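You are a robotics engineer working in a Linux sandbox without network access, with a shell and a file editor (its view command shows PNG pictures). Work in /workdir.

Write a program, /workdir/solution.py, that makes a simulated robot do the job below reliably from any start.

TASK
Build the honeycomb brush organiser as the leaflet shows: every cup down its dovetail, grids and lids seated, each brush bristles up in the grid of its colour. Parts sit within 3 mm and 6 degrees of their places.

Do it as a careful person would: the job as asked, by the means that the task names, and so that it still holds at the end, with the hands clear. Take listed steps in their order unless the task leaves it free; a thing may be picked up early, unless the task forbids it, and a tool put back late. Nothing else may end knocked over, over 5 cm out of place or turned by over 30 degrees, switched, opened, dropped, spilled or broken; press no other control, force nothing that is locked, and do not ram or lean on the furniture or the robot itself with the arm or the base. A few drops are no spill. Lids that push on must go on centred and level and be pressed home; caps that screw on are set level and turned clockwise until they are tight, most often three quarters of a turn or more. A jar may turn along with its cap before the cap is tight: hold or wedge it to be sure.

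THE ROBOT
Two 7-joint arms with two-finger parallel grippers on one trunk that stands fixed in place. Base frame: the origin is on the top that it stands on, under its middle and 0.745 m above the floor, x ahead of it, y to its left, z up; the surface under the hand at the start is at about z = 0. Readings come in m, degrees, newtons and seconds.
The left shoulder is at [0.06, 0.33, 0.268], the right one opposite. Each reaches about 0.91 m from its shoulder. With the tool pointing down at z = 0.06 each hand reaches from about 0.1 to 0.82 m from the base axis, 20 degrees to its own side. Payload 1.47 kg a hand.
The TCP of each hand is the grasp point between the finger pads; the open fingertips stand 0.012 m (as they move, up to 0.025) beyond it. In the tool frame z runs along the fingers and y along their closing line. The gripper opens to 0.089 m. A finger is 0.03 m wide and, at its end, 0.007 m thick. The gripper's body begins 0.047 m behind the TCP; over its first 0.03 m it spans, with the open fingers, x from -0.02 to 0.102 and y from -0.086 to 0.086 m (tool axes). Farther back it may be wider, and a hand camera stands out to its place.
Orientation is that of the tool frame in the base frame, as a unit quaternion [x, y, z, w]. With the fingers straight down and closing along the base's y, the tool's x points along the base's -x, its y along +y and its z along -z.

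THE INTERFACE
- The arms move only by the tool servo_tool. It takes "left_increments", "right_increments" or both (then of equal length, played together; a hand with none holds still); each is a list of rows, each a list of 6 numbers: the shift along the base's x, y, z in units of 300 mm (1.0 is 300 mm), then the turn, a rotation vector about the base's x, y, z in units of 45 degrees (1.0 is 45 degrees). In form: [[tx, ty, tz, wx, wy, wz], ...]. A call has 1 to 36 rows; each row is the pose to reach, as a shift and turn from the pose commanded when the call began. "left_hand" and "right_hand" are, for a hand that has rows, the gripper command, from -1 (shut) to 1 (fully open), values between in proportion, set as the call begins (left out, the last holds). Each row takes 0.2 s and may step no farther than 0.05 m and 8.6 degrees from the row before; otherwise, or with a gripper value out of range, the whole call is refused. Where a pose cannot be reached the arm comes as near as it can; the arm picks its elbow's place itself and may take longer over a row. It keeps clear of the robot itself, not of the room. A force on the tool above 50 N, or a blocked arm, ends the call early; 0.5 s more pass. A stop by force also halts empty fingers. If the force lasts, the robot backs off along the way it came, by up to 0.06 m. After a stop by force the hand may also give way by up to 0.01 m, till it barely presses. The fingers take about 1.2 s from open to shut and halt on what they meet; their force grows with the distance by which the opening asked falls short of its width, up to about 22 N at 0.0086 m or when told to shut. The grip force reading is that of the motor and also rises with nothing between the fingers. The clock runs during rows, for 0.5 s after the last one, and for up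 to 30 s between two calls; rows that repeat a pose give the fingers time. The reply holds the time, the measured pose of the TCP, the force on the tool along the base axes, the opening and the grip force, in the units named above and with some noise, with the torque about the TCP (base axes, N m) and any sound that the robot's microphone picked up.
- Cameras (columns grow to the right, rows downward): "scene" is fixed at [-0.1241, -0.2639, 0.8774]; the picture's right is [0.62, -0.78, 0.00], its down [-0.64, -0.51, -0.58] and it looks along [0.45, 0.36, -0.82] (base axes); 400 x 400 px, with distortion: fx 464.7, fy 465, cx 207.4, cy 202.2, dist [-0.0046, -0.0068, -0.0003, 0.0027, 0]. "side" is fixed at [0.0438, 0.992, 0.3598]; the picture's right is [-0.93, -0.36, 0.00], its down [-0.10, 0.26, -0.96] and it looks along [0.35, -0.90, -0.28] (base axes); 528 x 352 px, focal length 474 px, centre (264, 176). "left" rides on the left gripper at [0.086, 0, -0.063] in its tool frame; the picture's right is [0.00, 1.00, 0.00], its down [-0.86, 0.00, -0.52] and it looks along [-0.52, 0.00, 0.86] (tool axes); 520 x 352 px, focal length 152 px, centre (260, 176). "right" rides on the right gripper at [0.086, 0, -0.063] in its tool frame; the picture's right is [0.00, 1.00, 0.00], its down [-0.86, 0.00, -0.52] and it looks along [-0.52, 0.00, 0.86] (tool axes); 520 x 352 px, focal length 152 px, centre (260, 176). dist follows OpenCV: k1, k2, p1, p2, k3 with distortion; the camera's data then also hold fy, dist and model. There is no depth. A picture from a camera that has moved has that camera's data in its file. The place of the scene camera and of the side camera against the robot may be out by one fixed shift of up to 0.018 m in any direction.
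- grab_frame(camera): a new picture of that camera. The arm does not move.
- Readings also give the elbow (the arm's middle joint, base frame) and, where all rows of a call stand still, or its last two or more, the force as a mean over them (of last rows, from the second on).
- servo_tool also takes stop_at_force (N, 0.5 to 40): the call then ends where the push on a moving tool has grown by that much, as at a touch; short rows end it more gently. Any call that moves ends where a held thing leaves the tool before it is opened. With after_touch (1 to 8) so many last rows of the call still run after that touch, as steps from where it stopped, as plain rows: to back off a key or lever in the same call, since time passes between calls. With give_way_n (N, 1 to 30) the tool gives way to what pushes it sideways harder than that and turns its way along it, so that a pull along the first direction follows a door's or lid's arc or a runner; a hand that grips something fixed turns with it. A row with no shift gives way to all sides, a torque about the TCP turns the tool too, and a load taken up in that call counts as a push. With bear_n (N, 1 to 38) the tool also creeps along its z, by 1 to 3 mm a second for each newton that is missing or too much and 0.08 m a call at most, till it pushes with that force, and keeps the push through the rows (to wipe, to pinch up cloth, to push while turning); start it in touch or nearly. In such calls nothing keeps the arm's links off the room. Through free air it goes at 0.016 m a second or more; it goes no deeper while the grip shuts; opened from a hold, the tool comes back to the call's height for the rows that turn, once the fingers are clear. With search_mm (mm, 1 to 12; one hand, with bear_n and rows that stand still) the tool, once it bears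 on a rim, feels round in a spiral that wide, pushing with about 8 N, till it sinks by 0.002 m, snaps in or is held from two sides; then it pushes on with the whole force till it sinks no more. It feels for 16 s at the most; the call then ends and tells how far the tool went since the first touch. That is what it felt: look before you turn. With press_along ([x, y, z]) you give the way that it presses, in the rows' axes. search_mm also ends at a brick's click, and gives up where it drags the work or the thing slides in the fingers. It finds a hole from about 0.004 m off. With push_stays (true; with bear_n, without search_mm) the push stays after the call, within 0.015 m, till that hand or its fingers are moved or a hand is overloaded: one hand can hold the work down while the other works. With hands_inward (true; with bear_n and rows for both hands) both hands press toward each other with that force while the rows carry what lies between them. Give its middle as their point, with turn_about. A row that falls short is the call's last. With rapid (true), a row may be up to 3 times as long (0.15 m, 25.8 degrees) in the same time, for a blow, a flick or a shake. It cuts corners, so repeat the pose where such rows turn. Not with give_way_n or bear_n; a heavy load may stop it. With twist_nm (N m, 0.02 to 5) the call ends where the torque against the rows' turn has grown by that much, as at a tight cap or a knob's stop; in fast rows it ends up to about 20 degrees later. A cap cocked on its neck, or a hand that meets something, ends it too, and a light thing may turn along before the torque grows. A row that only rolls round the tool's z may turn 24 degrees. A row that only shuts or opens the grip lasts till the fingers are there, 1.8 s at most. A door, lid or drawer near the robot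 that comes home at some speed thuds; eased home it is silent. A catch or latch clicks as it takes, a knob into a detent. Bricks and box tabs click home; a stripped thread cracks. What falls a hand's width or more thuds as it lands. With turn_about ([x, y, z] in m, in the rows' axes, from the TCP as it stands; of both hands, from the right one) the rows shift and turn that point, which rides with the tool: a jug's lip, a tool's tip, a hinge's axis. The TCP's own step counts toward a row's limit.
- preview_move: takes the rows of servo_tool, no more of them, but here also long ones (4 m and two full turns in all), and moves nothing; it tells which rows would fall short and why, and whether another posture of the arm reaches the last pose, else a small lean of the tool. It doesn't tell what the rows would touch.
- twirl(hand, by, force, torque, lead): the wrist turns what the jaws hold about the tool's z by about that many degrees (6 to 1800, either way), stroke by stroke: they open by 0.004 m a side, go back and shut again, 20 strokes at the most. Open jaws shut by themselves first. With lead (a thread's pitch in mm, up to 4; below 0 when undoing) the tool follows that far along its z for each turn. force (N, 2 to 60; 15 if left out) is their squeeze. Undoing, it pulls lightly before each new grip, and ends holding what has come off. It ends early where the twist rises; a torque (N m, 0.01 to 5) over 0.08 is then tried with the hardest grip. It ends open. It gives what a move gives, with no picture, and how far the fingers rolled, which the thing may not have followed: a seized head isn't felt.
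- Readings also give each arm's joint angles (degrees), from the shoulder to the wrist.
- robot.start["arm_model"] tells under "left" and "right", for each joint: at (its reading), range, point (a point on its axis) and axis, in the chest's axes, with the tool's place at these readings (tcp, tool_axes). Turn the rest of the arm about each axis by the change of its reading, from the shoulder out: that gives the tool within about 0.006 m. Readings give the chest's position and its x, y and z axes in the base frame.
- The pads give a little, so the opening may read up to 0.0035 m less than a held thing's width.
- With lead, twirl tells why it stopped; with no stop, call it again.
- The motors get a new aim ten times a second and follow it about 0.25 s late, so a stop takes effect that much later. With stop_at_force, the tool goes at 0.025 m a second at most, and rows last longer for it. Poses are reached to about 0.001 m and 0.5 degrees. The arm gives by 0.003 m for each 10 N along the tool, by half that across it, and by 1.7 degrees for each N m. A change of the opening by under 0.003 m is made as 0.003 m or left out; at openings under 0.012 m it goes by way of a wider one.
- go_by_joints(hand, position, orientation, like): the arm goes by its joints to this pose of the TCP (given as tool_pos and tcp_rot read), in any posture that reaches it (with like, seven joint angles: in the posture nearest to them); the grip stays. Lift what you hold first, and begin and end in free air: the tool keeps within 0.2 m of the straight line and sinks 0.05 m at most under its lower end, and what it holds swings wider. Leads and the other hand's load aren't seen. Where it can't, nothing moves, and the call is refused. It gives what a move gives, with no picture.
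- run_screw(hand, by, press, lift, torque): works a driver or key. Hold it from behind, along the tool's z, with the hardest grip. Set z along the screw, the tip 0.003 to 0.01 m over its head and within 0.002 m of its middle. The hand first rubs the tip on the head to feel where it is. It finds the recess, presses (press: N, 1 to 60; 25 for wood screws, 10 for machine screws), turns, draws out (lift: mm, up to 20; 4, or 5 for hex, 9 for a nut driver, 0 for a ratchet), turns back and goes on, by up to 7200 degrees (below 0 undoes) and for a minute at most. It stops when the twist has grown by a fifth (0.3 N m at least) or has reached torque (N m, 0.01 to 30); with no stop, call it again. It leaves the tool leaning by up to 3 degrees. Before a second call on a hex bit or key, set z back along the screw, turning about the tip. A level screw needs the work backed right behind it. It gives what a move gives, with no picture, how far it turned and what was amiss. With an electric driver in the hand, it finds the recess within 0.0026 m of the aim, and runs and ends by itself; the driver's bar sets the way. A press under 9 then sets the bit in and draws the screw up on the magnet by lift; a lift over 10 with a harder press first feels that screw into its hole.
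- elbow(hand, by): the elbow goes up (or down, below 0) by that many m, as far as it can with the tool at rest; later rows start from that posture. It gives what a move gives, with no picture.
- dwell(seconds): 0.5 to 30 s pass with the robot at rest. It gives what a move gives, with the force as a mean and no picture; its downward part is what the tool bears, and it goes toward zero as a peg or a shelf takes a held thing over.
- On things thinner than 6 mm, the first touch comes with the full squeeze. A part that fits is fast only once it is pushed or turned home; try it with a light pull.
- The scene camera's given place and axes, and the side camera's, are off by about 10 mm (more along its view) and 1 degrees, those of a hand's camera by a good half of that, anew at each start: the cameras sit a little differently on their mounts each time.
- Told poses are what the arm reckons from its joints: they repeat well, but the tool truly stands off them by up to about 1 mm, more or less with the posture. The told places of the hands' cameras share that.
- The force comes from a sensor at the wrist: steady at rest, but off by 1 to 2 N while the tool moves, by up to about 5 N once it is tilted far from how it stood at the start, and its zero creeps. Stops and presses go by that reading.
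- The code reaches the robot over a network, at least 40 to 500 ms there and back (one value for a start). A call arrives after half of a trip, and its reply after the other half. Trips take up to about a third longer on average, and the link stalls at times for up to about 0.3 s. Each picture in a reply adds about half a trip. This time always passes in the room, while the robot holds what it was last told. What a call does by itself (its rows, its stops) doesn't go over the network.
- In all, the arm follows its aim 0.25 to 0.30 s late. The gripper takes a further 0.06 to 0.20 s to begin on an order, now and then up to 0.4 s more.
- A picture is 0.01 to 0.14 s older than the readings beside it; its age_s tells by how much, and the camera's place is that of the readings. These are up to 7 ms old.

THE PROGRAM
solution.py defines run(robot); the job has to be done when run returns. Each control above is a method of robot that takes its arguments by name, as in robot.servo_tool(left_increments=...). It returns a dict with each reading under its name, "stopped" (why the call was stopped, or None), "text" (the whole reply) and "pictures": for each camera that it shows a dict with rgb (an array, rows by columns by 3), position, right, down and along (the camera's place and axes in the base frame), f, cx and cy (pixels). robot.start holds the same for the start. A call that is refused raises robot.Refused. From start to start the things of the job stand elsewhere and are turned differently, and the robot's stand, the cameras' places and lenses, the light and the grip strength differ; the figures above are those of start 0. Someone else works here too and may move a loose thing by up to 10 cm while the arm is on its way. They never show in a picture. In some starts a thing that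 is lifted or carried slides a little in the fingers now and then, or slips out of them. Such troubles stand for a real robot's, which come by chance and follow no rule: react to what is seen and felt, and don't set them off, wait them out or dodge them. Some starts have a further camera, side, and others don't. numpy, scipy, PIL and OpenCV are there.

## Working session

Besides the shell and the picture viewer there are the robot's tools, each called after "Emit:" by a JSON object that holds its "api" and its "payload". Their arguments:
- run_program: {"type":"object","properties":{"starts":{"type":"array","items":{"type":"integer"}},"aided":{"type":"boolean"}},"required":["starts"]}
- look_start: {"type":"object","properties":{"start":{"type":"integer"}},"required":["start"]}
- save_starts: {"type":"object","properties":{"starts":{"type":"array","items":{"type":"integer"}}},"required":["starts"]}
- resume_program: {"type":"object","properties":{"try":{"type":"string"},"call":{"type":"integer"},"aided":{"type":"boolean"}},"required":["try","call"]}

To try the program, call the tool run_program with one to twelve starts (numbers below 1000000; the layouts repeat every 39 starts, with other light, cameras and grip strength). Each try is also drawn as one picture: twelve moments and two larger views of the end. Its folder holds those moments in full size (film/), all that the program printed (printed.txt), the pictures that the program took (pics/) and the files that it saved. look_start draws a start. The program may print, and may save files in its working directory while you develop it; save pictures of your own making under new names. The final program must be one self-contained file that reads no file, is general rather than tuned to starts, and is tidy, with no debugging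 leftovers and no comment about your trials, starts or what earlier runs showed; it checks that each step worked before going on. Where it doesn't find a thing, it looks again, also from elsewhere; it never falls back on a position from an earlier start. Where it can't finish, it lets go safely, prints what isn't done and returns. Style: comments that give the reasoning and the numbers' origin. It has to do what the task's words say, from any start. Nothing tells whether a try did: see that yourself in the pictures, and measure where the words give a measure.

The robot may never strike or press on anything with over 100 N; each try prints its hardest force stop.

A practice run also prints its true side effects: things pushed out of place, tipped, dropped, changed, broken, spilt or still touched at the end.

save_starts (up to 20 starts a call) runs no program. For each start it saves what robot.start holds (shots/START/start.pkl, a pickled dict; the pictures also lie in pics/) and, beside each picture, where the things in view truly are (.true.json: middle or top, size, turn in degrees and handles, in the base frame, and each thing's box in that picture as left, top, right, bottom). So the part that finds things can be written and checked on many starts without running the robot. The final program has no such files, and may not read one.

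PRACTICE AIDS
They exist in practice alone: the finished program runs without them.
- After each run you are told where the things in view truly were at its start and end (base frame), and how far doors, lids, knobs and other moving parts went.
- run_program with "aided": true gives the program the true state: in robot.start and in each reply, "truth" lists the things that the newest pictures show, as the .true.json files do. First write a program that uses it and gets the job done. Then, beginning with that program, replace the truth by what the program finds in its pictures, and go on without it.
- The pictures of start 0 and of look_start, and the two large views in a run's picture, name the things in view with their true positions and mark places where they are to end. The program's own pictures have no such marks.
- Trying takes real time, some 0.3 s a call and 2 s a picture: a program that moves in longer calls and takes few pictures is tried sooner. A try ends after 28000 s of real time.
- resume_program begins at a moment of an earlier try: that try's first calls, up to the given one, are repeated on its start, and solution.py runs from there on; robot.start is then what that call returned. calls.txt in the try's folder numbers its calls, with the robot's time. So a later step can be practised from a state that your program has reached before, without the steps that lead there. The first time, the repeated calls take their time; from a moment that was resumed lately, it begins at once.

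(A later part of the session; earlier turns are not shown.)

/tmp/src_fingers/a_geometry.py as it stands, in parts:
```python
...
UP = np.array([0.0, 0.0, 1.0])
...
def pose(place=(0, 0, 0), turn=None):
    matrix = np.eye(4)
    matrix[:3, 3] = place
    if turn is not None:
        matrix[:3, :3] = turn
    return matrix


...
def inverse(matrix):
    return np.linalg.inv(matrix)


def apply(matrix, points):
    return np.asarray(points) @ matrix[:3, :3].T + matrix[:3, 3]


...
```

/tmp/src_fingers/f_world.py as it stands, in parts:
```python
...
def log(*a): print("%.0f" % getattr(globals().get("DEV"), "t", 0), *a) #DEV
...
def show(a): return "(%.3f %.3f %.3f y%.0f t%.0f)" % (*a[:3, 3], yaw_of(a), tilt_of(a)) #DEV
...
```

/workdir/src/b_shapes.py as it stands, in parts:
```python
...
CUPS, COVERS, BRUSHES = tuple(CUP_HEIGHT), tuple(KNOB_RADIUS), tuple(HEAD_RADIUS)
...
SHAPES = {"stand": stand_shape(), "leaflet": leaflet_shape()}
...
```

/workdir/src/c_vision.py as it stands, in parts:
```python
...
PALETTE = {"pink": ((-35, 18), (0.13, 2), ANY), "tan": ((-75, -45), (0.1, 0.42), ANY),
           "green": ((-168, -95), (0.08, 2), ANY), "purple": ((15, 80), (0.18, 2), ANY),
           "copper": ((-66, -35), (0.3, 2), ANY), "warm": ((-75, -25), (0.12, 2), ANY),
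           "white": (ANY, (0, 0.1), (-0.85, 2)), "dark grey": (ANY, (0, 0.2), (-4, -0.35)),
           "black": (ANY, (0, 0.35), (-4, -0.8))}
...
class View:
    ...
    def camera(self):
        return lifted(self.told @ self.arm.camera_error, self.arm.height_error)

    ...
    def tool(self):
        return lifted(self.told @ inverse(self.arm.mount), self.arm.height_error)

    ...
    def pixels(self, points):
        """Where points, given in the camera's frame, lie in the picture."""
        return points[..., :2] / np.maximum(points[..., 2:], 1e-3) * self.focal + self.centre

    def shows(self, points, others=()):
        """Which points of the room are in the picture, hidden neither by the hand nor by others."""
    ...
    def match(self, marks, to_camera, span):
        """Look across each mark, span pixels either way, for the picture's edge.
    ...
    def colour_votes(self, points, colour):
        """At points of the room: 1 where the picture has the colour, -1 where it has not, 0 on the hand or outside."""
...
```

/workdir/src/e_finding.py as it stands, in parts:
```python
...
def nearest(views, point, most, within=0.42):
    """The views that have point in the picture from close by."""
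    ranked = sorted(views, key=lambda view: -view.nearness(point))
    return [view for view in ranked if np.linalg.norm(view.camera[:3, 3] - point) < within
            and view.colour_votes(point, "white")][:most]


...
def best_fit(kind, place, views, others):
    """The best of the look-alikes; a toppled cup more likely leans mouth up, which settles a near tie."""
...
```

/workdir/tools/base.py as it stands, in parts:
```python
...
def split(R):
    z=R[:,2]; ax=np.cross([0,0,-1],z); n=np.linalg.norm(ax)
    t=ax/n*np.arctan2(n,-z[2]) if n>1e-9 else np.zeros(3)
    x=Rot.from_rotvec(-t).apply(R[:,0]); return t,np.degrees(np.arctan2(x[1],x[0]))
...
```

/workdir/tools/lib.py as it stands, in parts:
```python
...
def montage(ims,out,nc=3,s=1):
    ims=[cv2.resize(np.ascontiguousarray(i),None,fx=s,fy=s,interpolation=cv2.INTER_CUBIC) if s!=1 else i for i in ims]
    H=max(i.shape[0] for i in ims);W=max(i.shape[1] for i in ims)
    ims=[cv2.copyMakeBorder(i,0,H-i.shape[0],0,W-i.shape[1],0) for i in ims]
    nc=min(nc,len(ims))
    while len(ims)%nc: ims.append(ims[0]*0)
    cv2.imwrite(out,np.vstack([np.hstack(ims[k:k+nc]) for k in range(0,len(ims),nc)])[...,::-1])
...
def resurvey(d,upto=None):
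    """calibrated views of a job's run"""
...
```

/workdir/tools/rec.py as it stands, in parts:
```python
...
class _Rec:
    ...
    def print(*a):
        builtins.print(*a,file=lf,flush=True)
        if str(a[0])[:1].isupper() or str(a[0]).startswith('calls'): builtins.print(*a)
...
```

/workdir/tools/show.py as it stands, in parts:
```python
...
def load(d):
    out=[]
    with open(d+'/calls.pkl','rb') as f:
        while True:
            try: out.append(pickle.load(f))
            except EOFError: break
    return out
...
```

```bash
cd /workdir && cat > /tmp/b1.py <<'EOF'
from lib import *
d='runs/035_start76313'
C,A,V,stand=resurvey(d)
P=np.array([.365,-.111,.09])
sv=[v for v in V if v.t<160]
near=nearest(sv,P,9)
def crop(v,P,r=45,s=4):
    c=v.pixels(apply(inverse(v.camera),P)); return cv2.resize(cv2.getRectSubPix(v.rgb,(2*r,2*r),tuple(map(float,c))),None,fx=s,fy=s,interpolation=cv2.INTER_CUBIC)
ims=[crop(v,P) for v in near[:8]]
print([(v.arm.name,round(v.t)) for v in near])
for t,Q in((674,P),(676,P),(711,np.array([.408,-.156,.09])),(713,np.array([.408,-.156,.09]))):
    v=min(V,key=lambda v:abs(v.t-t)); ims.append(crop(v,Q,60,3))
montage(ims,'/tmp/b1.png',4)
for kind in BRUSHES:
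  for xy in [(.365,-.066),(.408,-.111),(.365,-.156),(.408,-.066),(.365,-.111),(.408,-.156)]:
    for T in(102,):
        vs=[v for v in V if v.t<T]
        f=best_fit(kind,pose((*xy,.0105)),vs,[])
        print(kind,xy,'%.2f %.2f %d'%(f.support,f.likeness,f.seen),show(f.pose))
EOF
./py /tmp/b1.py; sed -n '/^def brush_shape/,/^SHAPES/p' src/b_shapes.py; grep -n "^COLOUR\|^HANDLE\|^FERRULE\|^BRUSH" src/b_shapes.py
```

```text
[('right', 109), ('right', 111), ('right', 116), ('right', 114), ('right', 127), ('right', 55), ('right', 51), ('right', 52), ('right', 129)]
black brush (0.365, -0.066) 0.51 0.82 164 (0.365 -0.067 0.011 y-0 t0)
black brush (0.408, -0.111) 0.51 0.51 172 (0.406 -0.110 0.010 y3 t1)
black brush (0.365, -0.156) 0.60 0.92 99 (0.367 -0.157 0.011 y3 t1)
black brush (0.408, -0.066) 0.54 0.19 159 (0.408 -0.066 0.008 y-0 t0)
black brush (0.365, -0.111) 0.52 0.53 178 (0.364 -0.111 0.008 y-0 t1)
black brush (0.408, -0.156) 0.55 0.17 149 (0.408 -0.156 0.009 y-1 t0)
purple brush (0.365, -0.066) 0.49 0.02 158 (0.365 -0.067 0.011 y-4 t0)
purple brush (0.408, -0.111) 0.50 0.20 169 (0.406 -0.110 0.010 y-0 t1)
purple brush (0.365, -0.156) 0.55 0.04 96 (0.367 -0.157 0.011 y7 t1)
purple brush (0.408, -0.066) 0.55 0.69 149 (0.408 -0.066 0.010 y3 t0)
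purple brush (0.365, -0.111) 0.53 0.72 174 (0.364 -0.112 0.009 y-1 t1)
purple brush (0.408, -0.156) 0.59 0.80 145 (0.409 -0.156 0.009 y3 t0)
def brush_shape(kind):
    """A handle with a tapered end, a copper ferrule and an egg-shaped head."""
    shape, head = Shape(), HEAD_RADIUS[kind]
    profile = [(0.0027, 0.002), (HANDLE, 0.023), (HANDLE, FERRULE[0]), (HANDLE, FERRULE[1]),
               (head, 0.146), (0.9 * head, 0.153)]
    for ((r0, z0), (r1, z1)), count in zip(zip(profile, profile[1:]), (3, 12, 4, 2, 1)):
        shape.rods.append((r0, z0, r1, z1, count, 1.0))
        shape.solid(polygon(min(r0, r1) * 0.98, 6), z0, z1)
        shape.wall(polygon(max(r0, r1), 8), z0, z1, 0.005)
    for z in FERRULE:
        shape.circle(HANDLE, z, 10, 0.7)
    shape.wall(polygon(0.6 * head, 6), BRUSH_LENGTH - 0.001, BRUSH_LENGTH)
    shape.paint["copper"] = np.outer((0.115, 0.12, 0.125), UP)     # from above, the head hides the rest
    shape.paint[COLOUR[kind]] = np.outer((0.07, 0.08, 0.09, 0.1), UP)
    return shape.done()


def leaflet_shape():
    """An A3 board, printed with two rows of four panels. It faces -x."""
    shape, half, height = Shape(), 0.213, 0.305
    for y in (-half, -0.104, 0, 0.104, half):
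        shape.line((0, y, 0), (0, y, 0.27), 14)
    for z in (0, 0.14, height):
        shape.line((0, -half, z), (0, half, z), 24)
    for angle in range(0, 360, 15):     # the disc of the view from above
        out, along = heading(angle), heading(angle + 90)
        shape.marks.append([0, 0.046 * out[0] - 0.155, 0.046 * out[1] + 0.064, 0, *along[:2], 1])
    shape.solid(rectangle(0, 0.02, -half, half), 0, height)
    shape.skin = [(0, y, z) for y in np.linspace(-half, half, 72) for z in np.linspace(0, height, 52)]
    return shape.done()


def prism_shape(outline, z0, z1, step=0.01):
    """A plain obstacle."""
    shape = Shape()
    shape.solid(outline, z0, z1)
    middle = np.mean(outline, axis=0)
    shape.wall(outline, z0, z1, step)
    for share in (0.7, 0.4, 0.1):
        shape.wall(middle + (outline - middle) * share, z1 - 0.001, z1, step)
    return shape.done()


SHAPES = {"stand": stand_shape(), "leaflet": leaflet_shape()}
17:BRUSH_LENGTH = 0.160
18:HANDLE, FERRULE_WIDTH = 0.0046, 0.010     # the handle's radius; what the jaws read on the ferrule
21:COLOUR = {"tall": "pink", "medium": "tan", "low": "green", "lid": "white", "black grid": "dark grey",
222:FERRULE = (0.112, 0.136)
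```

View /tmp/b1.png

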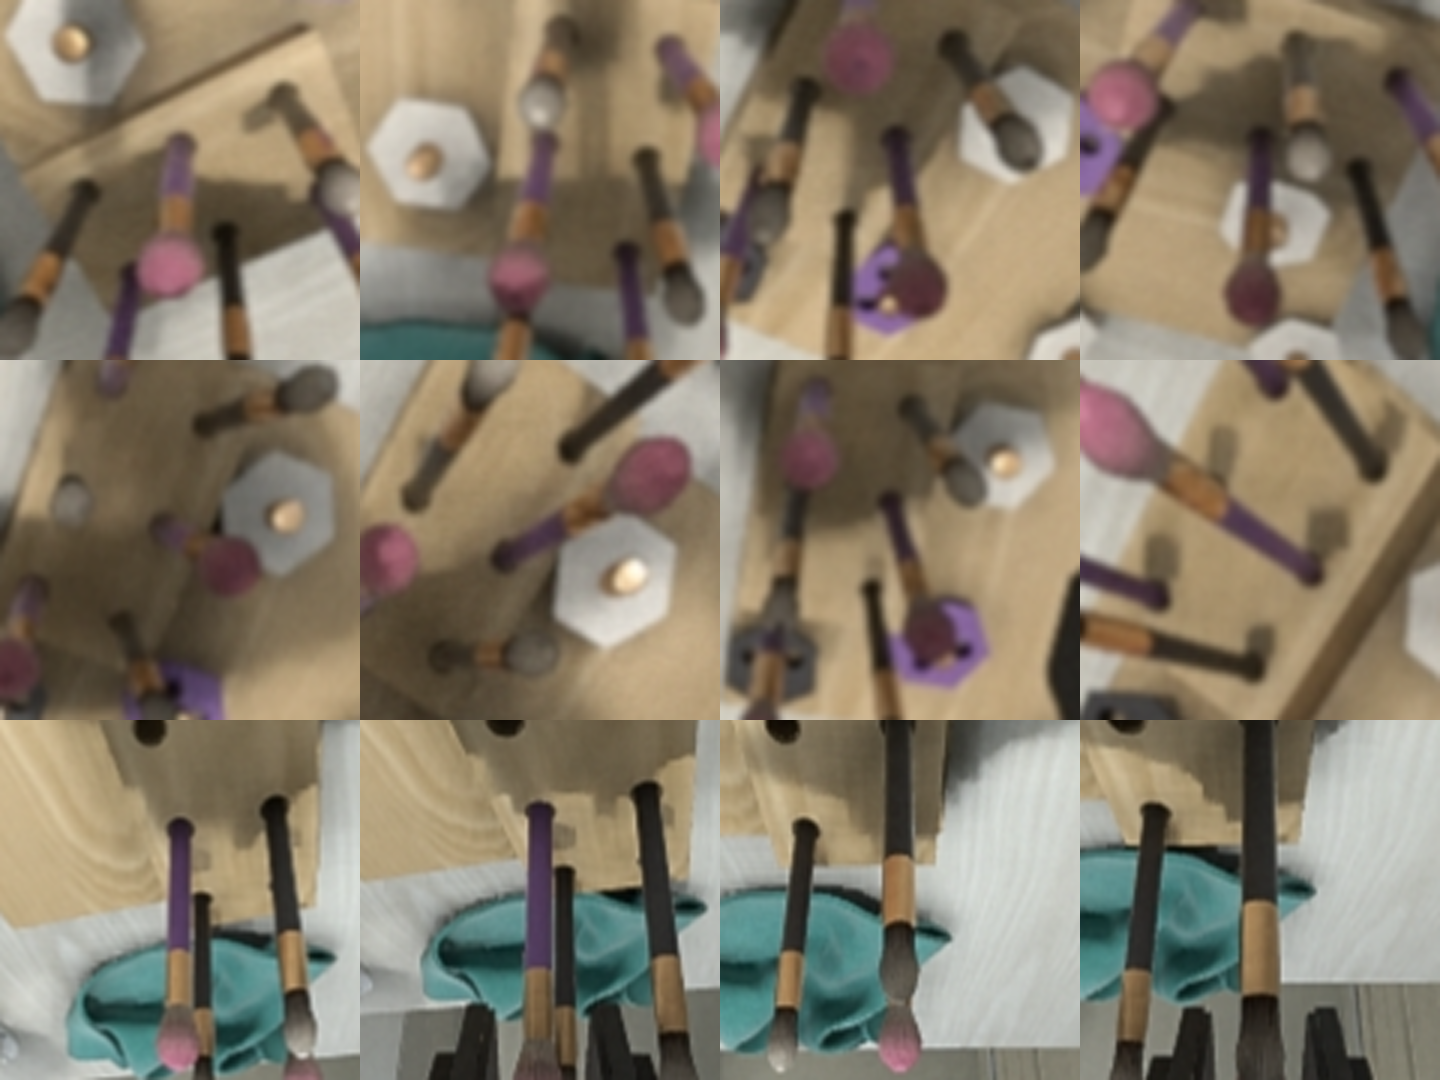

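```bash
cd /workdir && cat tools/show.py | head -30; du -sh runs/033_start17627/calls.pkl; ls -d runs/02[79]_* runs/03[135]_* | wc -l
for k in "black brush" "purple brush" "black grid" "purple grid" lid tall medium low; do echo -n "$k: "; cat runs/02[79]_*/log.txt runs/03[135]_*/log.txt | grep -E "sight $k [0-9]" | sed -E 's/.* ([0-9.]+) ([0-9]+) like ([0-9.]+).*/\3 \1/' | awk '$2>=0.35' | sort -n | awk '{a[NR]=$1"/"$2} END{printf "n=%d  ",NR; for(i=1;i<=12;i++) printf "%s ",a[i]; print ""}'; done
```

```text
import sys,pickle,numpy as np
def load(d):
    out=[]
    with open(d+'/calls.pkl','rb') as f:
        while True:
            try: out.append(pickle.load(f))
            except EOFError: break
    return out
if __name__=='__main__':
    np.set_printoptions(precision=3,suppress=True,linewidth=200)
    C=load(sys.argv[1]); a,b=(int(sys.argv[2]),int(sys.argv[3])) if len(sys.argv)>3 else (0,len(C))
    for i,(n,k,r) in list(enumerate(C))[a:b]:
        if n=='grab_frame': print(i,n,k); continue
        kk={x:(np.round(v,3).tolist() if x in('position',) else np.round(v).astype(int).tolist() if x=='like' else (len(v),np.round(np.array(v[-1])*([300]*3+[45]*3),1).tolist()) if 'increments' in x else v) for x,v in k.items() if x!='orientation'}
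        h=k.get('hand') or ('left' if 'left_increments' in k else 'right')
        if 'refused' in r: print(i,n,kk,'REFUSED',r['refused'][:200]); continue
        if h+'_tool_pos' not in r: print(i,n,kk,r.get('text','')[:200]); continue
        print(i,n,kk,'| t',r.get('time'),np.array(r[h+'_tool_pos']),'q',np.round(r[h+'_joint angles']).astype(int).tolist(),'F',r[h+'_wrist_force'],'gap',r[h+'_finger_gap'],(r.get('stopped') or '')[:60])
72M	runs/033_start17627/calls.pkl
45
black brush: n=272  0.11/0.74 0.11/0.75 0.14/0.57 0.14/0.59 0.14/0.60 0.14/0.74 0.14/0.74 0.19/0.53 0.19/0.64 0.19/0.71 0.19/0.74 0.19/0.77 
purple brush: n=278  0.11/0.44 0.11/0.49 0.14/0.73 0.14/0.81 0.19/0.79 0.19/0.82 0.19/0.83 0.19/0.84 0.19/0.85 0.43/0.80 0.43/0.80 0.57/0.84 
black grid: n=91  0.78/0.74 0.78/0.75 0.92/0.82 1.00/0.37 1.00/0.54 1.00/0.56 1.00/0.57 1.00/0.60 1.00/0.63 1.00/0.64 1.00/0.65 1.00/0.66 
purple grid: n=94  0.60/0.58 0.82/0.71 0.82/0.72 1.00/0.52 1.00/0.56 1.00/0.56 1.00/0.56 1.00/0.57 1.00/0.57 1.00/0.58 1.00/0.58 1.00/0.59 
lid: n=373  0.08/0.65 0.08/0.65 0.08/0.67 0.08/0.69 0.08/0.70 0.08/0.71 0.08/0.72 0.08/0.72 0.08/0.73 0.08/0.73 0.08/0.75 0.08/0.75 
tall: n=197  0.69/0.66 0.69/0.68 0.69/0.73 0.85/0.51 0.85/0.55 0.85/0.61 0.85/0.69 0.85/0.72 0.85/0.73 0.85/0.75 0.85/0.76 0.85/0.78 
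medium: n=190  0.08/0.84 0.23/0.79 0.23/0.80 0.23/0.84 0.38/0.63 0.38/0.70 0.38/0.76 0.38/0.80 0.38/0.85 0.54/0.70 0.54/0.72 0.54/0.73 
low: n=207  0.54/0.78 0.69/0.59 0.69/0.79 0.85/0.57 0.85/0.60 0.85/0.61 0.85/0.67 0.85/0.67 0.85/0.72 0.85/0.74 0.85/0.74 0.85/0.75 
```

```bash
cd /workdir && cat > /tmp/b2.py <<'EOF'
from lib import *
import re
out=[]
names=list(PALETTE)
for d in sorted(glob.glob('runs/02[79]_*')+glob.glob('runs/03[135]_*')):
    if not os.path.exists(d+'/log.txt'): continue
    C,A,V,stand=resurvey(d); L=open(d+'/log.txt').read().split('\n')
    tw=[float(l.split()[0]) for l in L if re.match(r'\d+ world',l)][0]
    tp=[float(l.split()[0]) for l in L if re.match(r'\d+ PICK',l)][0]
    first=[v for v in V if v.t>tp and 'snap' in C[v.n][2]][0]
    things=[(k,p) for k,p,b in C[first.n][2]['snap']['things']]
    sv=[v for v in V if v.t<=tw]
    def shares(place,views,others):
        pts=apply(place,np.outer((0.07,0.08,0.09,0.1),UP)); P=[];B=[]
        for v in views:
            s=v.shows(pts,others); P+=list(v.colour_votes(pts,'purple')[s]); B+=list(v.colour_votes(pts,'black')[s])
        P,B=np.array(P),np.array(B); n=(P!=0).sum()
        return n,(P>0).sum(),(B>0).sum(),((B>0)&(P<0)).sum()
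    for k,p in things:
        if k in BRUSHES:
            out.append((d,'survey',k,p[:2,3].round(3),*shares(p,nearest(sv,apply(p,SHAPES[k].middle),6),[])))
    for l in L:
        m=re.match(r'(\d+) sight (\w+ brush) (\S+)',l)
        if m and float(m[3])>=.35:
            v=min(V,key=lambda v:abs(v.t-float(m[1]))); s=C[v.n][2]['snap']
            c=[(k,p) for k,p,b in s['things'] if k==m[2] and not b]
            if not c: continue
            k,p=min(c,key=lambda c:np.linalg.norm(np.cross(apply(c[1],(0,0,.13))-v.tool[:3,3],v.tool[:3,2])))
            out.append((d,'sight%s'%m[1],k,p[:2,3].round(3),*shares(p,[v],[(SHAPES[kk],pp) for kk,pp,b in s['things'] if pp is not p])))
    del C,V,sv,first
pickle.dump(out,open('/tmp/b2.pkl','wb'))
EOF
time ./py /tmp/b2.py; cat > /tmp/b3.py <<'EOF'
import pickle,numpy as np
out=pickle.load(open('/tmp/b2.pkl','rb'))
for what in('survey','sight'):
    for k in('black brush','purple brush'):
        R=[o for o in out if o[1].startswith(what) and o[2]==k]
        sg=1 if k[0]=='p' else -1
        R.sort(key=lambda o:sg*(o[5]-o[7])/max(o[4],1))
        print(what,k,len(R))
        for o in R[:7]: print('   ',o[0][5:],o[1],o[3],'n %d purple %d black %d pure black %d'%o[4:])
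R=[o for o in out if o[1]=='survey' and o[2][0]=='p']; print(sorted([round(o[6]/o[4],2) for o in R])[-12:])
R=[o for o in out if o[1]=='survey' and o[2][0]=='b']; print(sorted([(round(o[7]/o[4],2),round(o[6]/o[4],2)) for o in R])[:12])
EOF
./py /tmp/b3.py
```

```text
survey black brush 129
    035_start76313 survey [ 0.365 -0.111] n 20 purple 16 black 10 pure black 4
    031_start121 survey [ 0.407 -0.109] n 24 purple 3 black 10 pure black 10
    031_start139 survey [ 0.407 -0.112] n 23 purple 5 black 12 pure black 12
    029_start50 survey [ 0.408 -0.06 ] n 24 purple 4 black 12 pure black 12
    031_start110 survey [ 0.4   -0.103] n 24 purple 4 black 13 pure black 12
    031_start94 survey [ 0.409 -0.111] n 20 purple 2 black 9 pure black 9
    031_start98 survey [ 0.4   -0.122] n 20 purple 3 black 10 pure black 10
survey purple brush 128
    027_start28 survey [ 0.408 -0.065] n 24 purple 15 black 9 pure black 9
    027_start35 survey [ 0.408 -0.066] n 23 purple 14 black 9 pure black 8
    033_start777032 survey [ 0.407 -0.067] n 22 purple 13 black 8 pure black 7
    033_start628570 survey [ 0.407 -0.065] n 21 purple 12 black 7 pure black 6
    033_start516377 survey [ 0.397 -0.26 ] n 16 purple 9 black 4 pure black 4
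    031_start94 survey [ 0.409 -0.066] n 22 purple 13 black 6 pure black 6
    029_start48 survey [ 0.408 -0.066] n 24 purple 16 black 9 pure black 8
sight black brush 272
    035_start76313 sight674 [ 0.365 -0.111] n 4 purple 4 black 0 pure black 0
    035_start76313 sight676 [ 0.365 -0.111] n 4 purple 4 black 0 pure black 0
    027_start23 sight564 [ 0.365 -0.068] n 4 purple 0 black 4 pure black 4
    027_start23 sight566 [ 0.365 -0.068] n 4 purple 0 black 4 pure black 4
    027_start23 sight603 [ 0.407 -0.109] n 4 purple 0 black 4 pure black 4
    027_start23 sight605 [ 0.407 -0.109] n 4 purple 0 black 4 pure black 4
    027_start23 sight720 [ 0.366 -0.156] n 4 purple 0 black 4 pure black 4
sight purple brush 278
    035_start76313 sight713 [ 0.408 -0.156] n 4 purple 0 black 2 pure black 2
    035_start76313 sight711 [ 0.408 -0.156] n 4 purple 0 black 1 pure black 1
    027_start23 sight529 [ 0.407 -0.067] n 4 purple 4 black 0 pure black 0
    027_start23 sight531 [ 0.407 -0.067] n 4 purple 4 black 0 pure black 0
    027_start23 sight638 [ 0.364 -0.111] n 4 purple 4 black 0 pure black 0
    027_start23 sight640 [ 0.364 -0.111] n 4 purple 4 black 0 pure black 0
    027_start23 sight674 [ 0.408 -0.157] n 4 purple 4 black 0 pure black 0
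[np.float64(0.33), np.float64(0.33), np.float64(0.35), np.float64(0.36), np.float64(0.36), np.float64(0.38), np.float64(0.38), np.float64(0.39), np.float64(0.43), np.float64(0.47), np.float64(0.48), np.float64(0.48)]
[(np.float64(0.2), np.float64(0.5)), (np.float64(0.42), np.float64(0.42)), (np.float64(0.45), np.float64(0.45)), (np.float64(0.46), np.float64(0.46)), (np.float64(0.47), np.float64(0.47)), (np.float64(0.5), np.float64(0.5)), (np.float64(0.5), np.float64(0.5)), (np.float64(0.5), np.float64(0.5)), (np.float64(0.5), np.float64(0.5)), (np.float64(0.5), np.float64(0.5)), (np.float64(0.5), np.float64(0.5)), (np.float64(0.5), np.float64(0.54))]
real	0m34.087s
user	0m28.875s
sys	0m3.841s
```

```bash
cd /workdir && sed -n '/^def cover_shape/,/^FERRULE/p' src/b_shapes.py; cat > /tmp/b4.py <<'EOF'
from lib import *
import re
out=[]
for d in sorted(glob.glob('runs/02[79]_*')+glob.glob('runs/03[135]_*')):
    if not os.path.exists(d+'/log.txt'): continue
    C,A,V,stand=resurvey(d); L=open(d+'/log.txt').read().split('\n')
    tw=[float(l.split()[0]) for l in L if re.match(r'\d+ world',l)][0]
    tp=[float(l.split()[0]) for l in L if re.match(r'\d+ PICK',l)][0]
    first=[v for v in V if v.t>tp and 'snap' in C[v.n][2]][0]
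    things=[(k,p) for k,p,b in C[first.n][2]['snap']['things']]
    sv=[v for v in V if v.t<=tw]
    for k,p in things:
        group=COVERS if k in COVERS else CUPS if k in CUPS else ()
        others=[(SHAPES[kk],pp) for kk,pp in things if pp is not p and kk not in COVERS]
        for g in group:
            q=p if k in COVERS else p
            f=best_fit(g,q,sv,others); out.append((d[5:],k,g,f.support,f.likeness,f.seen))
    del C,V,sv,first
pickle.dump(out,open('/tmp/b4.pkl','wb'))
for k in COVERS+CUPS:
    for g in COVERS+CUPS:
        R=sorted([o for o in out if o[1]==k and o[2]==g],key=lambda o:o[3]*np.sqrt(o[4])*(1 if k==g else -1))
        if R: print('true %s as %s:'%(k,g),' '.join('%.2f/%.2f(%s)'%(o[3],o[4],o[0].split('start')[1]) for o in R[:5]))
EOF
time ./py /tmp/b4.py
```

```text
def cover_shape(kind):
    """A lid or a grid: a plug, a plate and a round knob; a grid has three holes as well."""
    shape, knob = Shape(), KNOB_RADIUS[kind]
    shape.ring(hexagon(FLAT - 0.0002), LID_TOP, 6)
    shape.ring(hexagon(FLAT - 0.0002), PLUG, 2, 0.3)
    shape.ring(hexagon(0.021), 0, 3, 0.4)
    shape.circle(knob - 0.0003, KNOB_TOP - 0.0003, 12, 0.7)
    shape.circle(knob, LID_TOP, 10, 0.7)
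    shape.rods.append((knob, LID_TOP, knob, KNOB_TOP, 3, 0.7))
    for angle in HOLE_ANGLES if kind != "lid" else ():
        shape.circle(HOLE_RADIUS, LID_TOP, 10, 0.8, heading(angle) * HOLE_RING)
    shape.solid(hexagon(FLAT - 0.0002), PLUG, LID_TOP)
    shape.solid(hexagon(0.021), 0, PLUG)
    shape.solid(polygon(knob - 0.0004, 8), LID_TOP, KNOB_TOP - 0.0003)
    shape.wall(hexagon(FLAT), PLUG, LID_TOP)
    shape.wall(hexagon(0.015), LID_TOP - 0.001, LID_TOP)
    shape.wall(hexagon(0.022), 0, 0.001)
    shape.wall(polygon(knob, 10), LID_TOP, KNOB_TOP)
    if kind != "purple grid":       # the polished knob mirrors that colour, which is telling enough by itself
        shape.paint["warm"] = np.array([(0, 0, 0.018), (0, 0, 0.022)])
    shape.paint[COLOUR[kind]] = np.array([(*point, LID_TOP) for point in polygon(0.0195, 6)])
    return shape.done()


FERRULE = (0.112, 0.136)
true lid as lid: 0.56/0.86(65) 0.54/1.00(76313) 0.58/0.89(65) 0.57/0.92(53) 0.56/0.97(17627)
true lid as black grid: 0.65/0.34(38) 0.56/0.45(182) 0.65/0.32(642588) 0.63/0.34(104) 0.68/0.29(31)
true lid as purple grid: 0.60/0.06(182) 0.64/0.05(35069) 0.50/0.05(53) 0.67/0.03(61) 0.68/0.02(31)
true black grid as lid: 0.75/0.53(43) 0.64/0.70(31) 0.62/0.68(142) 0.71/0.51(121) 0.59/0.68(477127)
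true black grid as black grid: 0.64/0.55(477127) 0.64/0.55(477127) 0.70/0.55(142) 0.58/0.94(17627) 0.58/0.97(76313)
true black grid as purple grid: 0.77/0.01(43) 0.75/0.01(48) 0.69/0.02(128) 0.74/0.01(48) 0.73/0.01(26)
true purple grid as lid: 0.70/0.01(48) 0.71/0.01(48) 0.66/0.01(35) 0.66/0.01(24) 0.64/0.02(110)
true purple grid as black grid: 0.71/0.04(35069) 0.75/0.01(48) 0.75/0.01(48) 0.69/0.02(642588) 0.70/0.01(26)
true purple grid as purple grid: 0.54/0.94(53) 0.53/1.00(17627) 0.54/0.97(76313) 0.56/1.00(65) 0.58/0.95(30)
true tall as tall: 0.45/1.00(126) 0.48/1.00(49) 0.53/0.85(94) 0.50/1.00(94) 0.53/1.00(61)
true tall as medium: 0.56/0.05(362148) 0.45/0.04(94) 0.67/0.01(48) 0.50/0.03(642588) 0.66/0.01(48)
true tall as low: 0.65/0.02(142) 0.49/0.03(642588) 0.66/0.01(48) 0.65/0.01(48) 0.66/0.01(64)
true medium as tall: 0.48/0.05(642588) 0.54/0.04(24) 0.50/0.04(76313) 0.44/0.04(128) 0.43/0.04(50)
true medium as medium: 0.54/0.62(94) 0.54/0.83(126) 0.56/0.86(94) 0.58/0.87(477127) 0.56/0.96(126)
true medium as low: 0.76/0.02(48) 0.73/0.02(48) 0.52/0.04(24) 0.47/0.04(128) 0.47/0.04(642588)
true low as tall: 0.40/0.07(642588) 0.47/0.03(121) 0.39/0.04(98) 0.46/0.03(53) 0.47/0.02(17627)
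true low as medium: 0.68/0.03(53) 0.70/0.02(28) 0.49/0.04(24) 0.70/0.02(38) 0.55/0.03(121)
true low as low: 0.54/0.80(126) 0.53/0.84(94) 0.52/0.97(126) 0.52/1.00(94) 0.53/1.00(61)
real	5m38.218s
user	5m33.986s
sys	0m3.670s
```

```bash
cd /workdir && awk '/PICK .* brush/{p=1} p' runs/035_start477127/log.txt | grep -vE "travel|hub|whole" | cut -c1-200 | head -150; sed -n 1,30p src/b_shapes.py
```

```text
536 PICK black brush (0.365 -0.064 0.008 y17 t1) left grasp (-0.018 0.005 0.130 y165 t35) cost 0.0 0.0 0.1  to (0.408 0.198 0.015 y64 t0)
548 sight black brush 0.71 35 like 1.00 d(0.3 -1.9 0.4|-0.8 0.6 0.0)
550 sight black brush 0.72 38 like 1.00 d(0.8 -1.7 0.7|-0.6 0.4 0.0)
553 down d(0.8 0.1 0.5|-0.0 0.1 0.1) [ 0.5 -0.4 -0.5]
554 grip 0.0101 [ 0.4 -0.3 -0.4]
559   brush slide 0.4 tip -0.0
559 held black brush d(-0.0 -2.1 -0.0|0.8 -0.0 -0.6) TRUE(1.3 0.0 1.0 t1/1.2)
559 base 0.68 69 d(-2.3 -0.4 0.0|0.0 -0.0 0.1) TRUE(-0.4 0.2 -0.3 t0/0.0)
562   brush slide 0.6 tip None
562 held black brush d(-0.0 -2.1 -0.0|0.9 -0.0 -0.6) TRUE(0.7 -0.1 1.1 t0/0.2)
562 base 0.58 66 d(-0.2 0.4 -0.0|-0.0 0.0 0.1) TRUE(0.5 -0.7 -1.0 t0/0.0)
566 entry [ 0. -0.  0.] d(0.6 0.4 0.0|0.1 -0.1 -0.2) [ 0.7 -0.1 -0.6]
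568 lower (3, 0.008) d(0.5 0.4 82.8|0.1 -0.1 -0.2) [ 0.7 -0.2 -0.4]
572 lower (5,) d(0.5 0.4 3.0|0.1 -0.1 -0.2) [ 0.8 -0.2 -0.3]
574 lower (2.5, 0.005) d(0.3 0.4 1.4|0.1 -0.1 -0.2) [ 0.9 -0.3  0.5]
579 seated? black brush 0.60 25 d(-0.4 0.7 1.9|-0.8 1.4 -0.3) home 0.52 d(-0.2 0.5 0.0|-0.1 0.1 0.0)
579 PICK purple brush (0.408 -0.067 0.007 y0 t1) left grasp (-0.000 0.019 0.130 y90 t35) cost 0.0 0.0 0.9  to (0.394 0.172 0.015 y-88 t0)
587 sight purple brush 0.75 35 like 1.00 d(0.2 -0.4 0.7|1.1 -0.1 0.0)
589 sight purple brush 0.77 38 like 1.00 d(0.1 -0.5 1.0|0.5 0.1 0.0)
592 down d(-0.5 -0.2 0.3|-0.4 -0.3 0.4) [ 0.5 -1.   0.1]
593 grip 0.0101 [ 0.4 -1.  -0.1]
600   brush slide 2.3 tip -0.5
600 held purple brush d(-1.0 -0.4 -2.1|0.3 0.2 -0.2) TRUE(-0.2 -0.4 2.4 t1/0.8)
600 base 0.57 68 d(-1.3 0.1 -0.0|-0.0 -0.0 -0.2) TRUE(0.3 1.2 -0.8 t0/0.0)
602   brush slide 0.0 tip -2.3
602 held purple brush d(0.8 -0.6 -3.4|0.5 1.2 -0.4) TRUE(-0.8 -0.4 3.0 t1/0.9)
602 base 0.60 64 d(-0.5 -0.4 0.0|0.0 -0.0 0.5) TRUE(0.4 0.9 -0.9 t0/0.0)
606 entry [0. 0. 0.] d(-0.3 -1.0 0.9|-0.1 -0.1 -0.1) [ 0.7 -0.7  0.5]
609 lower (3, 0.008) d(-0.0 -0.9 83.4|-0.1 -0.1 -0.1) [ 1.  -0.6  0.3]
613 lower (5,) d(0.5 -0.5 3.3|-0.1 -0.1 -0.1) [ 1.5 -1.   0.6]
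614 lower (2.5, 0.005) d(0.9 -0.6 2.2|-0.1 -0.1 -0.1) [ 0.9 -0.8  1. ]
619 seated? purple brush 0.73 25 d(0.4 -1.1 2.1|-0.4 -1.9 -0.1) home 0.60 d(-1.4 -1.3 0.0|-0.5 -0.5 0.0)
619 PICK purple brush (0.364 -0.110 0.009 y-1 t1) left grasp (-0.018 0.005 0.130 y165 t35) cost 0.0 0.0 0.5  to (0.370 0.171 0.015 y32 t0)
626 sight purple brush 0.80 35 like 1.00 d(-0.5 -0.9 -0.1|-0.2 0.2 0.0)
627 sight purple brush 0.76 38 like 1.00 d(0.1 -1.5 0.1|-0.1 0.1 0.0)
630 down d(0.4 0.2 0.1|0.2 0.2 0.0) [ 0.5 -0.2 -0.3]
631 grip 0.0101 [ 0.6 -0.2 -0.2]
636   brush slide 0.3 tip 2.5
636 held purple brush d(-1.9 -1.9 1.3|0.7 -1.1 -0.5) TRUE(1.7 -0.2 1.0 t1/1.5)
636 base 0.64 66 d(0.3 0.6 -0.0|-0.0 0.0 -0.4) TRUE(0.0 0.1 -0.6 t0/0.0)
637   brush slide 0.4 tip -0.8
637 held purple brush d(-1.4 -2.2 0.9|0.9 -0.8 -0.6) TRUE(0.9 0.2 1.0 t1/1.4)
640   brush slide 0.2 tip None
640 held purple brush d(-1.4 -2.6 0.9|1.1 -0.8 -0.8) TRUE(1.2 0.1 0.7 t0/0.5)
640 base 0.61 64 d(-0.4 0.0 -0.0|-0.0 -0.0 0.8) TRUE(0.0 0.2 -0.6 t0/0.0)
644 entry [ 0. -0.  0.] d(-0.4 -0.4 0.3|0.5 0.1 -0.3) [ 0.9 -0.3 -0.3]
647 lower (3, 0.008) d(-0.5 -0.2 82.6|0.6 0.1 -0.3) [ 1.1 -0.3 -0.3]
651 lower (5,) d(-0.1 -0.3 2.8|0.5 0.1 -0.3) [ 1.  -0.2  0. ]
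652 lower (2.5, 0.005) d(-0.1 -0.5 1.4|0.5 0.1 -0.3) [ 0.8 -0.2  0.3]
657 seated? purple brush 0.69 25 d(-0.6 0.5 0.9|-1.0 1.2 -0.2) home 0.63 d(1.2 1.6 0.0|-0.1 0.3 0.0)
657 PICK black brush (0.409 -0.108 0.011 y-0 t1) left grasp (-0.000 0.019 0.130 y90 t35) cost 0.0 0.0 0.1  to (0.394 0.218 0.015 y33 t0)
664 sight black brush 0.67 35 like 1.00 d(0.2 0.4 -0.4|-0.4 -0.1 -0.0)
666 sight black brush 0.70 38 like 1.00 d(-0.5 -0.4 0.1|0.2 0.3 0.0)
669 down d(-0.6 0.3 -0.6|0.2 -0.1 -0.0) [ 0.6 -0.1 -0.3]
670 grip 0.0101 [ 0.6 -0.3 -0.2]
675   brush slide -2.6 tip 4.2
675 held black brush d(-1.9 -0.2 4.4|0.1 -1.9 -0.1) TRUE(1.1 -0.5 1.0 t1/1.5)
675 base 0.68 66 d(0.2 2.2 0.0|0.0 0.0 0.0) TRUE(-0.5 -0.6 -0.3 t0/0.0)
676   brush slide 0.1 tip 0.2
676 held black brush d(-2.1 -0.6 4.5|0.3 -2.0 -0.2) TRUE(0.7 -0.5 0.8 t1/1.6)
680   brush slide 0.3 tip None
680 held black brush d(-2.1 0.3 4.5|-0.0 -2.0 0.0) TRUE(0.8 -0.8 1.5 t1/0.5)
680 base 0.61 65 d(0.3 1.4 -0.0|0.0 0.0 0.3) TRUE(-0.5 -0.6 -0.3 t0/0.0)
684 entry [-0.  0.  0.] d(-0.3 -0.6 -0.7|-0.1 0.1 0.1) [ 0.6 -0.1 -0.6]
686 lower (3, 0.008) d(-0.6 0.0 82.6|-0.2 0.2 0.3) [ 0.6 -0.2 -0.8]
690 lower (5,) d(-1.0 -0.3 2.5|-0.1 0.1 0.1) [ 0.7 -0.2 -0.1]
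692 lower (2.5, 0.005) d(-0.7 -0.3 1.6|-0.1 0.1 0.1) [ 0.6 -0.3 -0.1]
696 seated? black brush 0.68 25 d(-0.6 -0.2 1.6|0.9 0.4 0.2) home 0.67 d(-0.2 -0.2 0.0|0.2 -0.2 0.0)
696 PICK black brush (0.365 -0.156 0.011 y17 t0) left grasp (0.005 0.018 0.130 y75 t35) cost 0.0 0.0 0.5  to (0.416 0.219 0.015 y-27 t0)
701 sight black brush 0.71 36 like 1.00 d(0.5 -0.1 -0.1|-0.1 -0.1 0.0)
704 sight black brush 0.66 39 like 1.00 d(-0.1 -0.2 -0.6|-0.5 0.1 -0.0)
707 down d(0.3 0.4 0.0|-0.2 0.2 -0.2) [ 1.  -0.4 -0.2]
709 grip 0.0101 [ 0.9 -0.3  0. ]
715   brush slide -1.1 tip -0.5
715 held black brush d(0.3 -0.9 -0.2|0.3 0.2 -0.2) TRUE(-0.4 -0.4 4.9 t3/0.5)
715 base 0.62 60 d(-0.5 0.8 0.0|0.0 -0.0 -0.1) TRUE(-0.7 0.5 -0.1 t0/0.0)
717   brush slide -1.1 tip None
717 held black brush d(0.3 -1.2 -0.2|0.4 0.2 -0.3) TRUE(-0.9 -0.1 4.5 t2/0.2)
717 base 0.65 58 d(-1.5 -0.6 -0.0|-0.0 0.0 0.5) TRUE(1.0 0.4 -1.3 t0/0.0)
721 entry [0. 0. 0.] d(-0.4 0.2 0.4|0.2 0.2 -0.2) [ 0.5 -0.2 -0.2]
724 lower (3, 0.008) d(-0.2 0.2 83.2|0.2 0.1 -0.2) [ 0.2 -0.2  0. ]
728 lower (5,) d(1.0 -0.1 4.3|0.2 0.2 -0.2) [1.1 0.2 3.4]
729 lower (2.5, 0.005) d(0.9 -0.3 4.4|0.3 0.1 -0.1) [1.  0.3 1.1]
734 seated? black brush 0.58 26 d(0.4 0.0 5.3|-0.0 -0.9 -0.1) home 0.59 d(-1.3 -1.8 0.0|-0.1 -0.4 -0.0)
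734 PICK purple brush (0.409 -0.157 0.009 y-11 t0) left grasp (-0.009 -0.016 0.130 y-120 t35) cost 0.0 0.0 0.6  to (0.382 0.150 0.015 y17 t0)
741 sight purple brush 0.73 35 like 0.95 d(-1.0 0.9 -0.0|0.2 0.2 0.0)
743 sight purple brush 0.74 38 like 1.00 d(-0.7 0.8 -0.3|0.3 0.1 0.0)
746 down d(-0.7 -1.1 1.1|-0.0 0.0 0.4) [ 0.9  0.5 -0.6]
748 grip 0.0101 [ 0.8  0.3 -0.5]
752   brush slide -0.1 tip -2.5
752 held purple brush d(1.9 1.0 -1.4|-0.4 1.1 0.3) TRUE(0.6 0.2 1.9 t1/1.2)
752 base 0.61 58 d(-0.7 0.9 0.0|0.0 -0.0 -0.7) TRUE(0.4 0.6 -0.9 t0/0.0)
753   brush slide 0.0 tip -1.0
753 held purple brush d(2.6 1.0 -1.9|-0.4 1.5 0.3) TRUE(1.1 0.3 1.4 t1/1.5)
756   brush slide -1.5 tip None
756 held purple brush d(2.6 -0.2 -1.9|0.2 1.5 -0.1) TRUE(1.1 -0.4 3.0 t1/0.7)
756 base 0.59 56 d(-0.3 0.8 0.0|0.0 -0.0 0.3) TRUE(0.7 0.8 -1.1 t0/0.0)
758 entry [0. 0. 0.] d(0.2 0.2 -0.1|0.1 -0.3 0.0) [ 0.9  0.7 -0.4]
761 lower (3, 0.008) d(-0.1 -0.4 82.9|-0.1 -0.3 0.0) [0.8 0.2 0.2]
765 lower (5,) d(0.1 -0.4 3.3|0.4 0.0 -0.0) [0.8 0.2 1.3]
766 lower (2.5, 0.005) d(0.0 -0.5 3.3|0.4 0.1 0.1) [0.9 0.1 0.8]
771 seated? purple brush 0.67 25 d(0.2 -0.3 1.2|-0.2 0.3 0.1) home 0.64 d(0.6 1.7 0.0|-0.0 -0.1 0.0)
788 seated? purple brush 0.62 97 d(0.0 1.2 1.8|-0.0 0.2 0.3) home 0.59 d(0.3 1.4 0.0|0.3 -0.1 0.0)
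788 seated? purple brush 0.45 92 d(-1.6 -1.7 -1.1|-0.6 -1.4 0.2) home 0.52 d(0.7 0.5 0.0|-0.4 0.5 -0.0)
788 seated? purple brush 0.63 104 d(-1.1 0.4 2.2|1.0 1.6 0.0) home 0.57 d(-0.3 -0.1 0.0|0.5 0.7 -0.0)
788 seated? black brush 0.51 94 d(1.0 -0.1 1.8|0.5 -0.2 -0.0) home 0.51 d(1.1 -0.7 0.0|0.5 0.4 -0.0)
788 seated? black brush 0.53 116 d(-0.8 -2.3 0.1|1.1 -1.4 0.0) home 0.52 d(-1.3 -2.4 -0.0|0.4 -0.7 0.0)
788 seated? black brush 0.55 98 d(2.1 -1.6 2.1|-1.3 -1.0 -0.1) home 0.50 d(1.8 -1.0 0.0|-0.5 -0.4 -0.0)
788 seated? purple grid 0.65 287 d(0.3 1.1 -0.3|0.7 -0.1 0.3) home 0.64 d(0.3 0.9 -0.0|0.0 -0.0 -0.2)
788 seated? black grid 0.66 257 d(-0.2 -0.4 -0.5|-1.5 1.1 0.1) home 0.63 d(-0.3 -0.2 -0.0|-0.0 0.0 0.2)
788 seated? lid 0.71 225 d(0.3 -1.0 -0.3|0.0 -1.4 1.0) home 0.70 d(0.4 -1.1 -0.0|-0.0 -0.0 0.3)
788 seated? lid 0.68 242 d(1.0 -1.0 -0.1|-0.8 0.6 0.8) home 0.67 d(0.8 -1.0 -0.0|-0.0 0.0 0.5)
788 seated? lid 0.73 225 d(0.5 -0.2 -0.1|-0.2 -0.5 -0.4) home 0.73 d(0.6 -0.2 -0.0|-0.0 -0.0 -0.2)
788 seated? lid 0.72 213 d(0.5 0.4 -0.1|-0.4 -1.0 0.5) home 0.72 d(0.6 0.4 -0.0|-0.0 -0.0 0.3)
788 seated? low 0.62 154 d(1.1 -0.5 2.5|0.1 -1.1 0.5) home 0.66 d(1.9 0.3 -0.0|-0.0 0.0 0.4)
788 rail after [0, 0, -4, 2, -5, 0] mouth 0
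788 seated? low 0.70 63 d(0.0 -0.1 -0.5|0.0 -0.3 -0.3) home 0.70 d(-0.4 -0.2 0.0|0.0 0.0 -0.3)
788 rail after [2, 0, -1, -2, -4, 0] mouth 0
788 seated? medium 0.72 94 d(0.5 -0.5 1.2|0.1 -1.2 0.2) home 0.66 d(0.0 -0.6 0.0|0.0 -0.0 0.3)
788 rail after [0, 0, -2, -1, -3, 0] mouth 0
788 seated? medium 0.69 123 d(0.3 -0.1 1.9|-0.2 0.5 1.7) home 0.61 d(0.1 -0.2 0.0|0.0 -0.0 1.3)
788 rail after [0, 0, -1, -2, -6, 0] mouth 0
788 seated? tall 0.78 129 d(-0.5 0.3 1.5|0.3 -1.0 -0.2) home 0.67 d(-0.7 0.3 0.0|-0.0 -0.0 -0.0)
788 rail after [3, 0, -3, 0, -3, 0] mouth 0
788 seated? tall 0.62 117 d(-0.4 0.8 -0.6|0.6 -0.7 0.5) home 0.60 d(-0.2 0.8 0.0|0.0 -0.0 0.1)
788 rail after [1, 0, -2, -4, 0, 0] mouth 0
Done: all 18 parts are in their places.
VERDICT ta 0.5,0 t0 y0 | ta 0.8,0 t0 y0 | me 0.4,0 t0 y1 | me 0.4,0 t0 y1 | lo 0.7,-0 t0 y1 | lo 49.3,-0 t0 y-59 | li 1.0,1 t0 y1 | li 0.9,1 t0 y-0 | li 52.3,-22 t0 y0 | li 53.9,-22 t0 y1 | bg 0.9,1 t
calls 537 sim 796.6 real 1171 cpu 76


# ----------------------------------------------------------------------------
# Shapes. The sizes are the kit's, measured on its parts. Every part has its
# origin in the middle of its foot and z upward; a cup has its rail on +x.
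# ----------------------------------------------------------------------------
FLAT = 0.0255           # half the width across flats of cup, lid, grid and hub
MOUTH = 0.023           # the same inside a cup
CUP_HEIGHT = {"tall": 0.092, "medium": 0.070, "low": 0.048}
CUP_FLOOR = 0.003
PLATE_TOP, HUB_TOP = 0.012, 0.072
SEAT_RADIUS = 0.0529    # hub axis to cup axis, in the middle of the dovetail's 1.3 mm of play
PLUG, LID_TOP, KNOB_TOP = 0.009, 0.012, 0.027
KNOB_RADIUS = {"lid": 0.0075, "black grid": 0.006, "purple grid": 0.006}
HOLE_RING, HOLE_RADIUS = 0.0131, 0.0063
HOLE_ANGLES = (30, 150, 270)
BRUSH_LENGTH = 0.160
HANDLE, FERRULE_WIDTH = 0.0046, 0.010     # the handle's radius; what the jaws read on the ferrule
HEAD_RADIUS = {"black brush": 0.0055, "purple brush": 0.008}
BOARD_TOP, RACK_TOP = 0.008, 0.050
COLOUR = {"tall": "pink", "medium": "tan", "low": "green", "lid": "white", "black grid": "dark grey",
          "purple grid": "purple", "black brush": "black", "purple brush": "purple"}
CUPS, COVERS, BRUSHES = tuple(CUP_HEIGHT), tuple(KNOB_RADIUS), tuple(HEAD_RADIUS)


def polygon(radius, corners, first=0.0):
    return np.array([heading(first + 360 * k / corners)[:2] for k in range(corners)]) * radius


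def hexagon(flat):
```

```bash
cd /workdir && ./py - <<'EOF'
from lib import *
C=load('runs/035_start477127'); last=None; t=0
for i,(n,k,r) in enumerate(C):
    t=r.get('time',t)
    for e in r.get('truth',()):
        if 'black eye' in e['name'] and np.linalg.norm(np.array(e['centre'])[:2]-(.393,.217))<.008:
            s=(tuple(e['centre']),e['tilt'],e['yaw'])
            if s!=last: print(i,n,round(t),s,{a:b for a,b in e.items() if a not in('name','centre','tilt','yaw','box')})
            last=s
C,A,V,stand=resurvey('runs/035_start477127')
P=np.array([.393,.217,.11])
def crop(v,P,r=60,s=3):
    c=v.pixels(apply(inverse(v.camera),P)); return cv2.resize(cv2.getRectSubPix(v.rgb,(2*r,2*r),tuple(map(float,c))),None,fx=s,fy=s,interpolation=cv2.INTER_CUBIC)
vs=[v for v in V if v.t>694 and np.linalg.norm(v.camera[:3,3]-P)<.3 and v.colour_votes(P,'white')]
print([round(v.t) for v in vs])
montage([crop(v,P) for v in vs[:5]+vs[-7:]],'/tmp/b5.png',4)
EOF
```

```text
452 go_by_joints 675 ((0.394, 0.217, 0.275), 1, -71.0) {'size': [0.011, 0.011, 0.16], 'foot_top_z': [0.195, 0.356]}
453 grab_frame 675 ((0.394, 0.217, 0.275), 1, -72.0) {'size': [0.011, 0.011, 0.16], 'foot_top_z': [0.195, 0.355]}
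454 go_by_joints 676 ((0.394, 0.217, 0.316), 1, -71.0) {'size': [0.011, 0.011, 0.16], 'foot_top_z': [0.236, 0.396]}
455 grab_frame 676 ((0.394, 0.217, 0.316), 1, -72.0) {'size': [0.011, 0.011, 0.16], 'foot_top_z': [0.236, 0.396]}
456 go_by_joints 678 ((0.395, 0.217, 0.275), 1, -72.0) {'size': [0.011, 0.011, 0.16], 'foot_top_z': [0.195, 0.355]}
458 servo_tool 680 ((0.394, 0.218, 0.208), 1, -72.0) {'size': [0.011, 0.011, 0.16], 'foot_top_z': [0.128, 0.288]}
460 servo_tool 681 ((0.393, 0.218, 0.192), 1, -71.0) {'size': [0.011, 0.011, 0.16], 'foot_top_z': [0.112, 0.272]}
461 servo_tool 682 ((0.394, 0.218, 0.193), 1, -71.0) {'size': [0.011, 0.011, 0.16], 'foot_top_z': [0.113, 0.273]}
462 servo_tool 684 ((0.393, 0.217, 0.192), 1, -71.0) {'size': [0.011, 0.011, 0.16], 'foot_top_z': [0.112, 0.272]}
463 servo_tool 686 ((0.393, 0.218, 0.177), 1, -71.0) {'size': [0.011, 0.011, 0.16], 'foot_top_z': [0.097, 0.257]}
464 servo_tool 690 ((0.392, 0.218, 0.097), 1, -71.0) {'size': [0.011, 0.011, 0.16], 'foot_top_z': [0.017, 0.177]}
465 servo_tool 692 ((0.393, 0.218, 0.096), 1, -71.0) {'size': [0.011, 0.011, 0.16], 'foot_top_z': [0.016, 0.176]}
466 servo_tool 693 ((0.392, 0.218, 0.096), 0, -71.0) {'size': [0.011, 0.011, 0.16], 'foot_top_z': [0.016, 0.176]}
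490 servo_tool 728 ((0.392, 0.216, 0.096), 1, -73.0) {'size': [0.011, 0.011, 0.16], 'foot_top_z': [0.016, 0.176]}
491 servo_tool 729 ((0.391, 0.216, 0.096), 1, -72.0) {'size': [0.011, 0.011, 0.16], 'foot_top_z': [0.016, 0.176]}
492 servo_tool 730 ((0.392, 0.217, 0.096), 1, -72.0) {'size': [0.011, 0.011, 0.16], 'foot_top_z': [0.016, 0.176]}
[696, 715, 717, 734, 756, 771, 774, 776, 780, 781, 784, 786]
```

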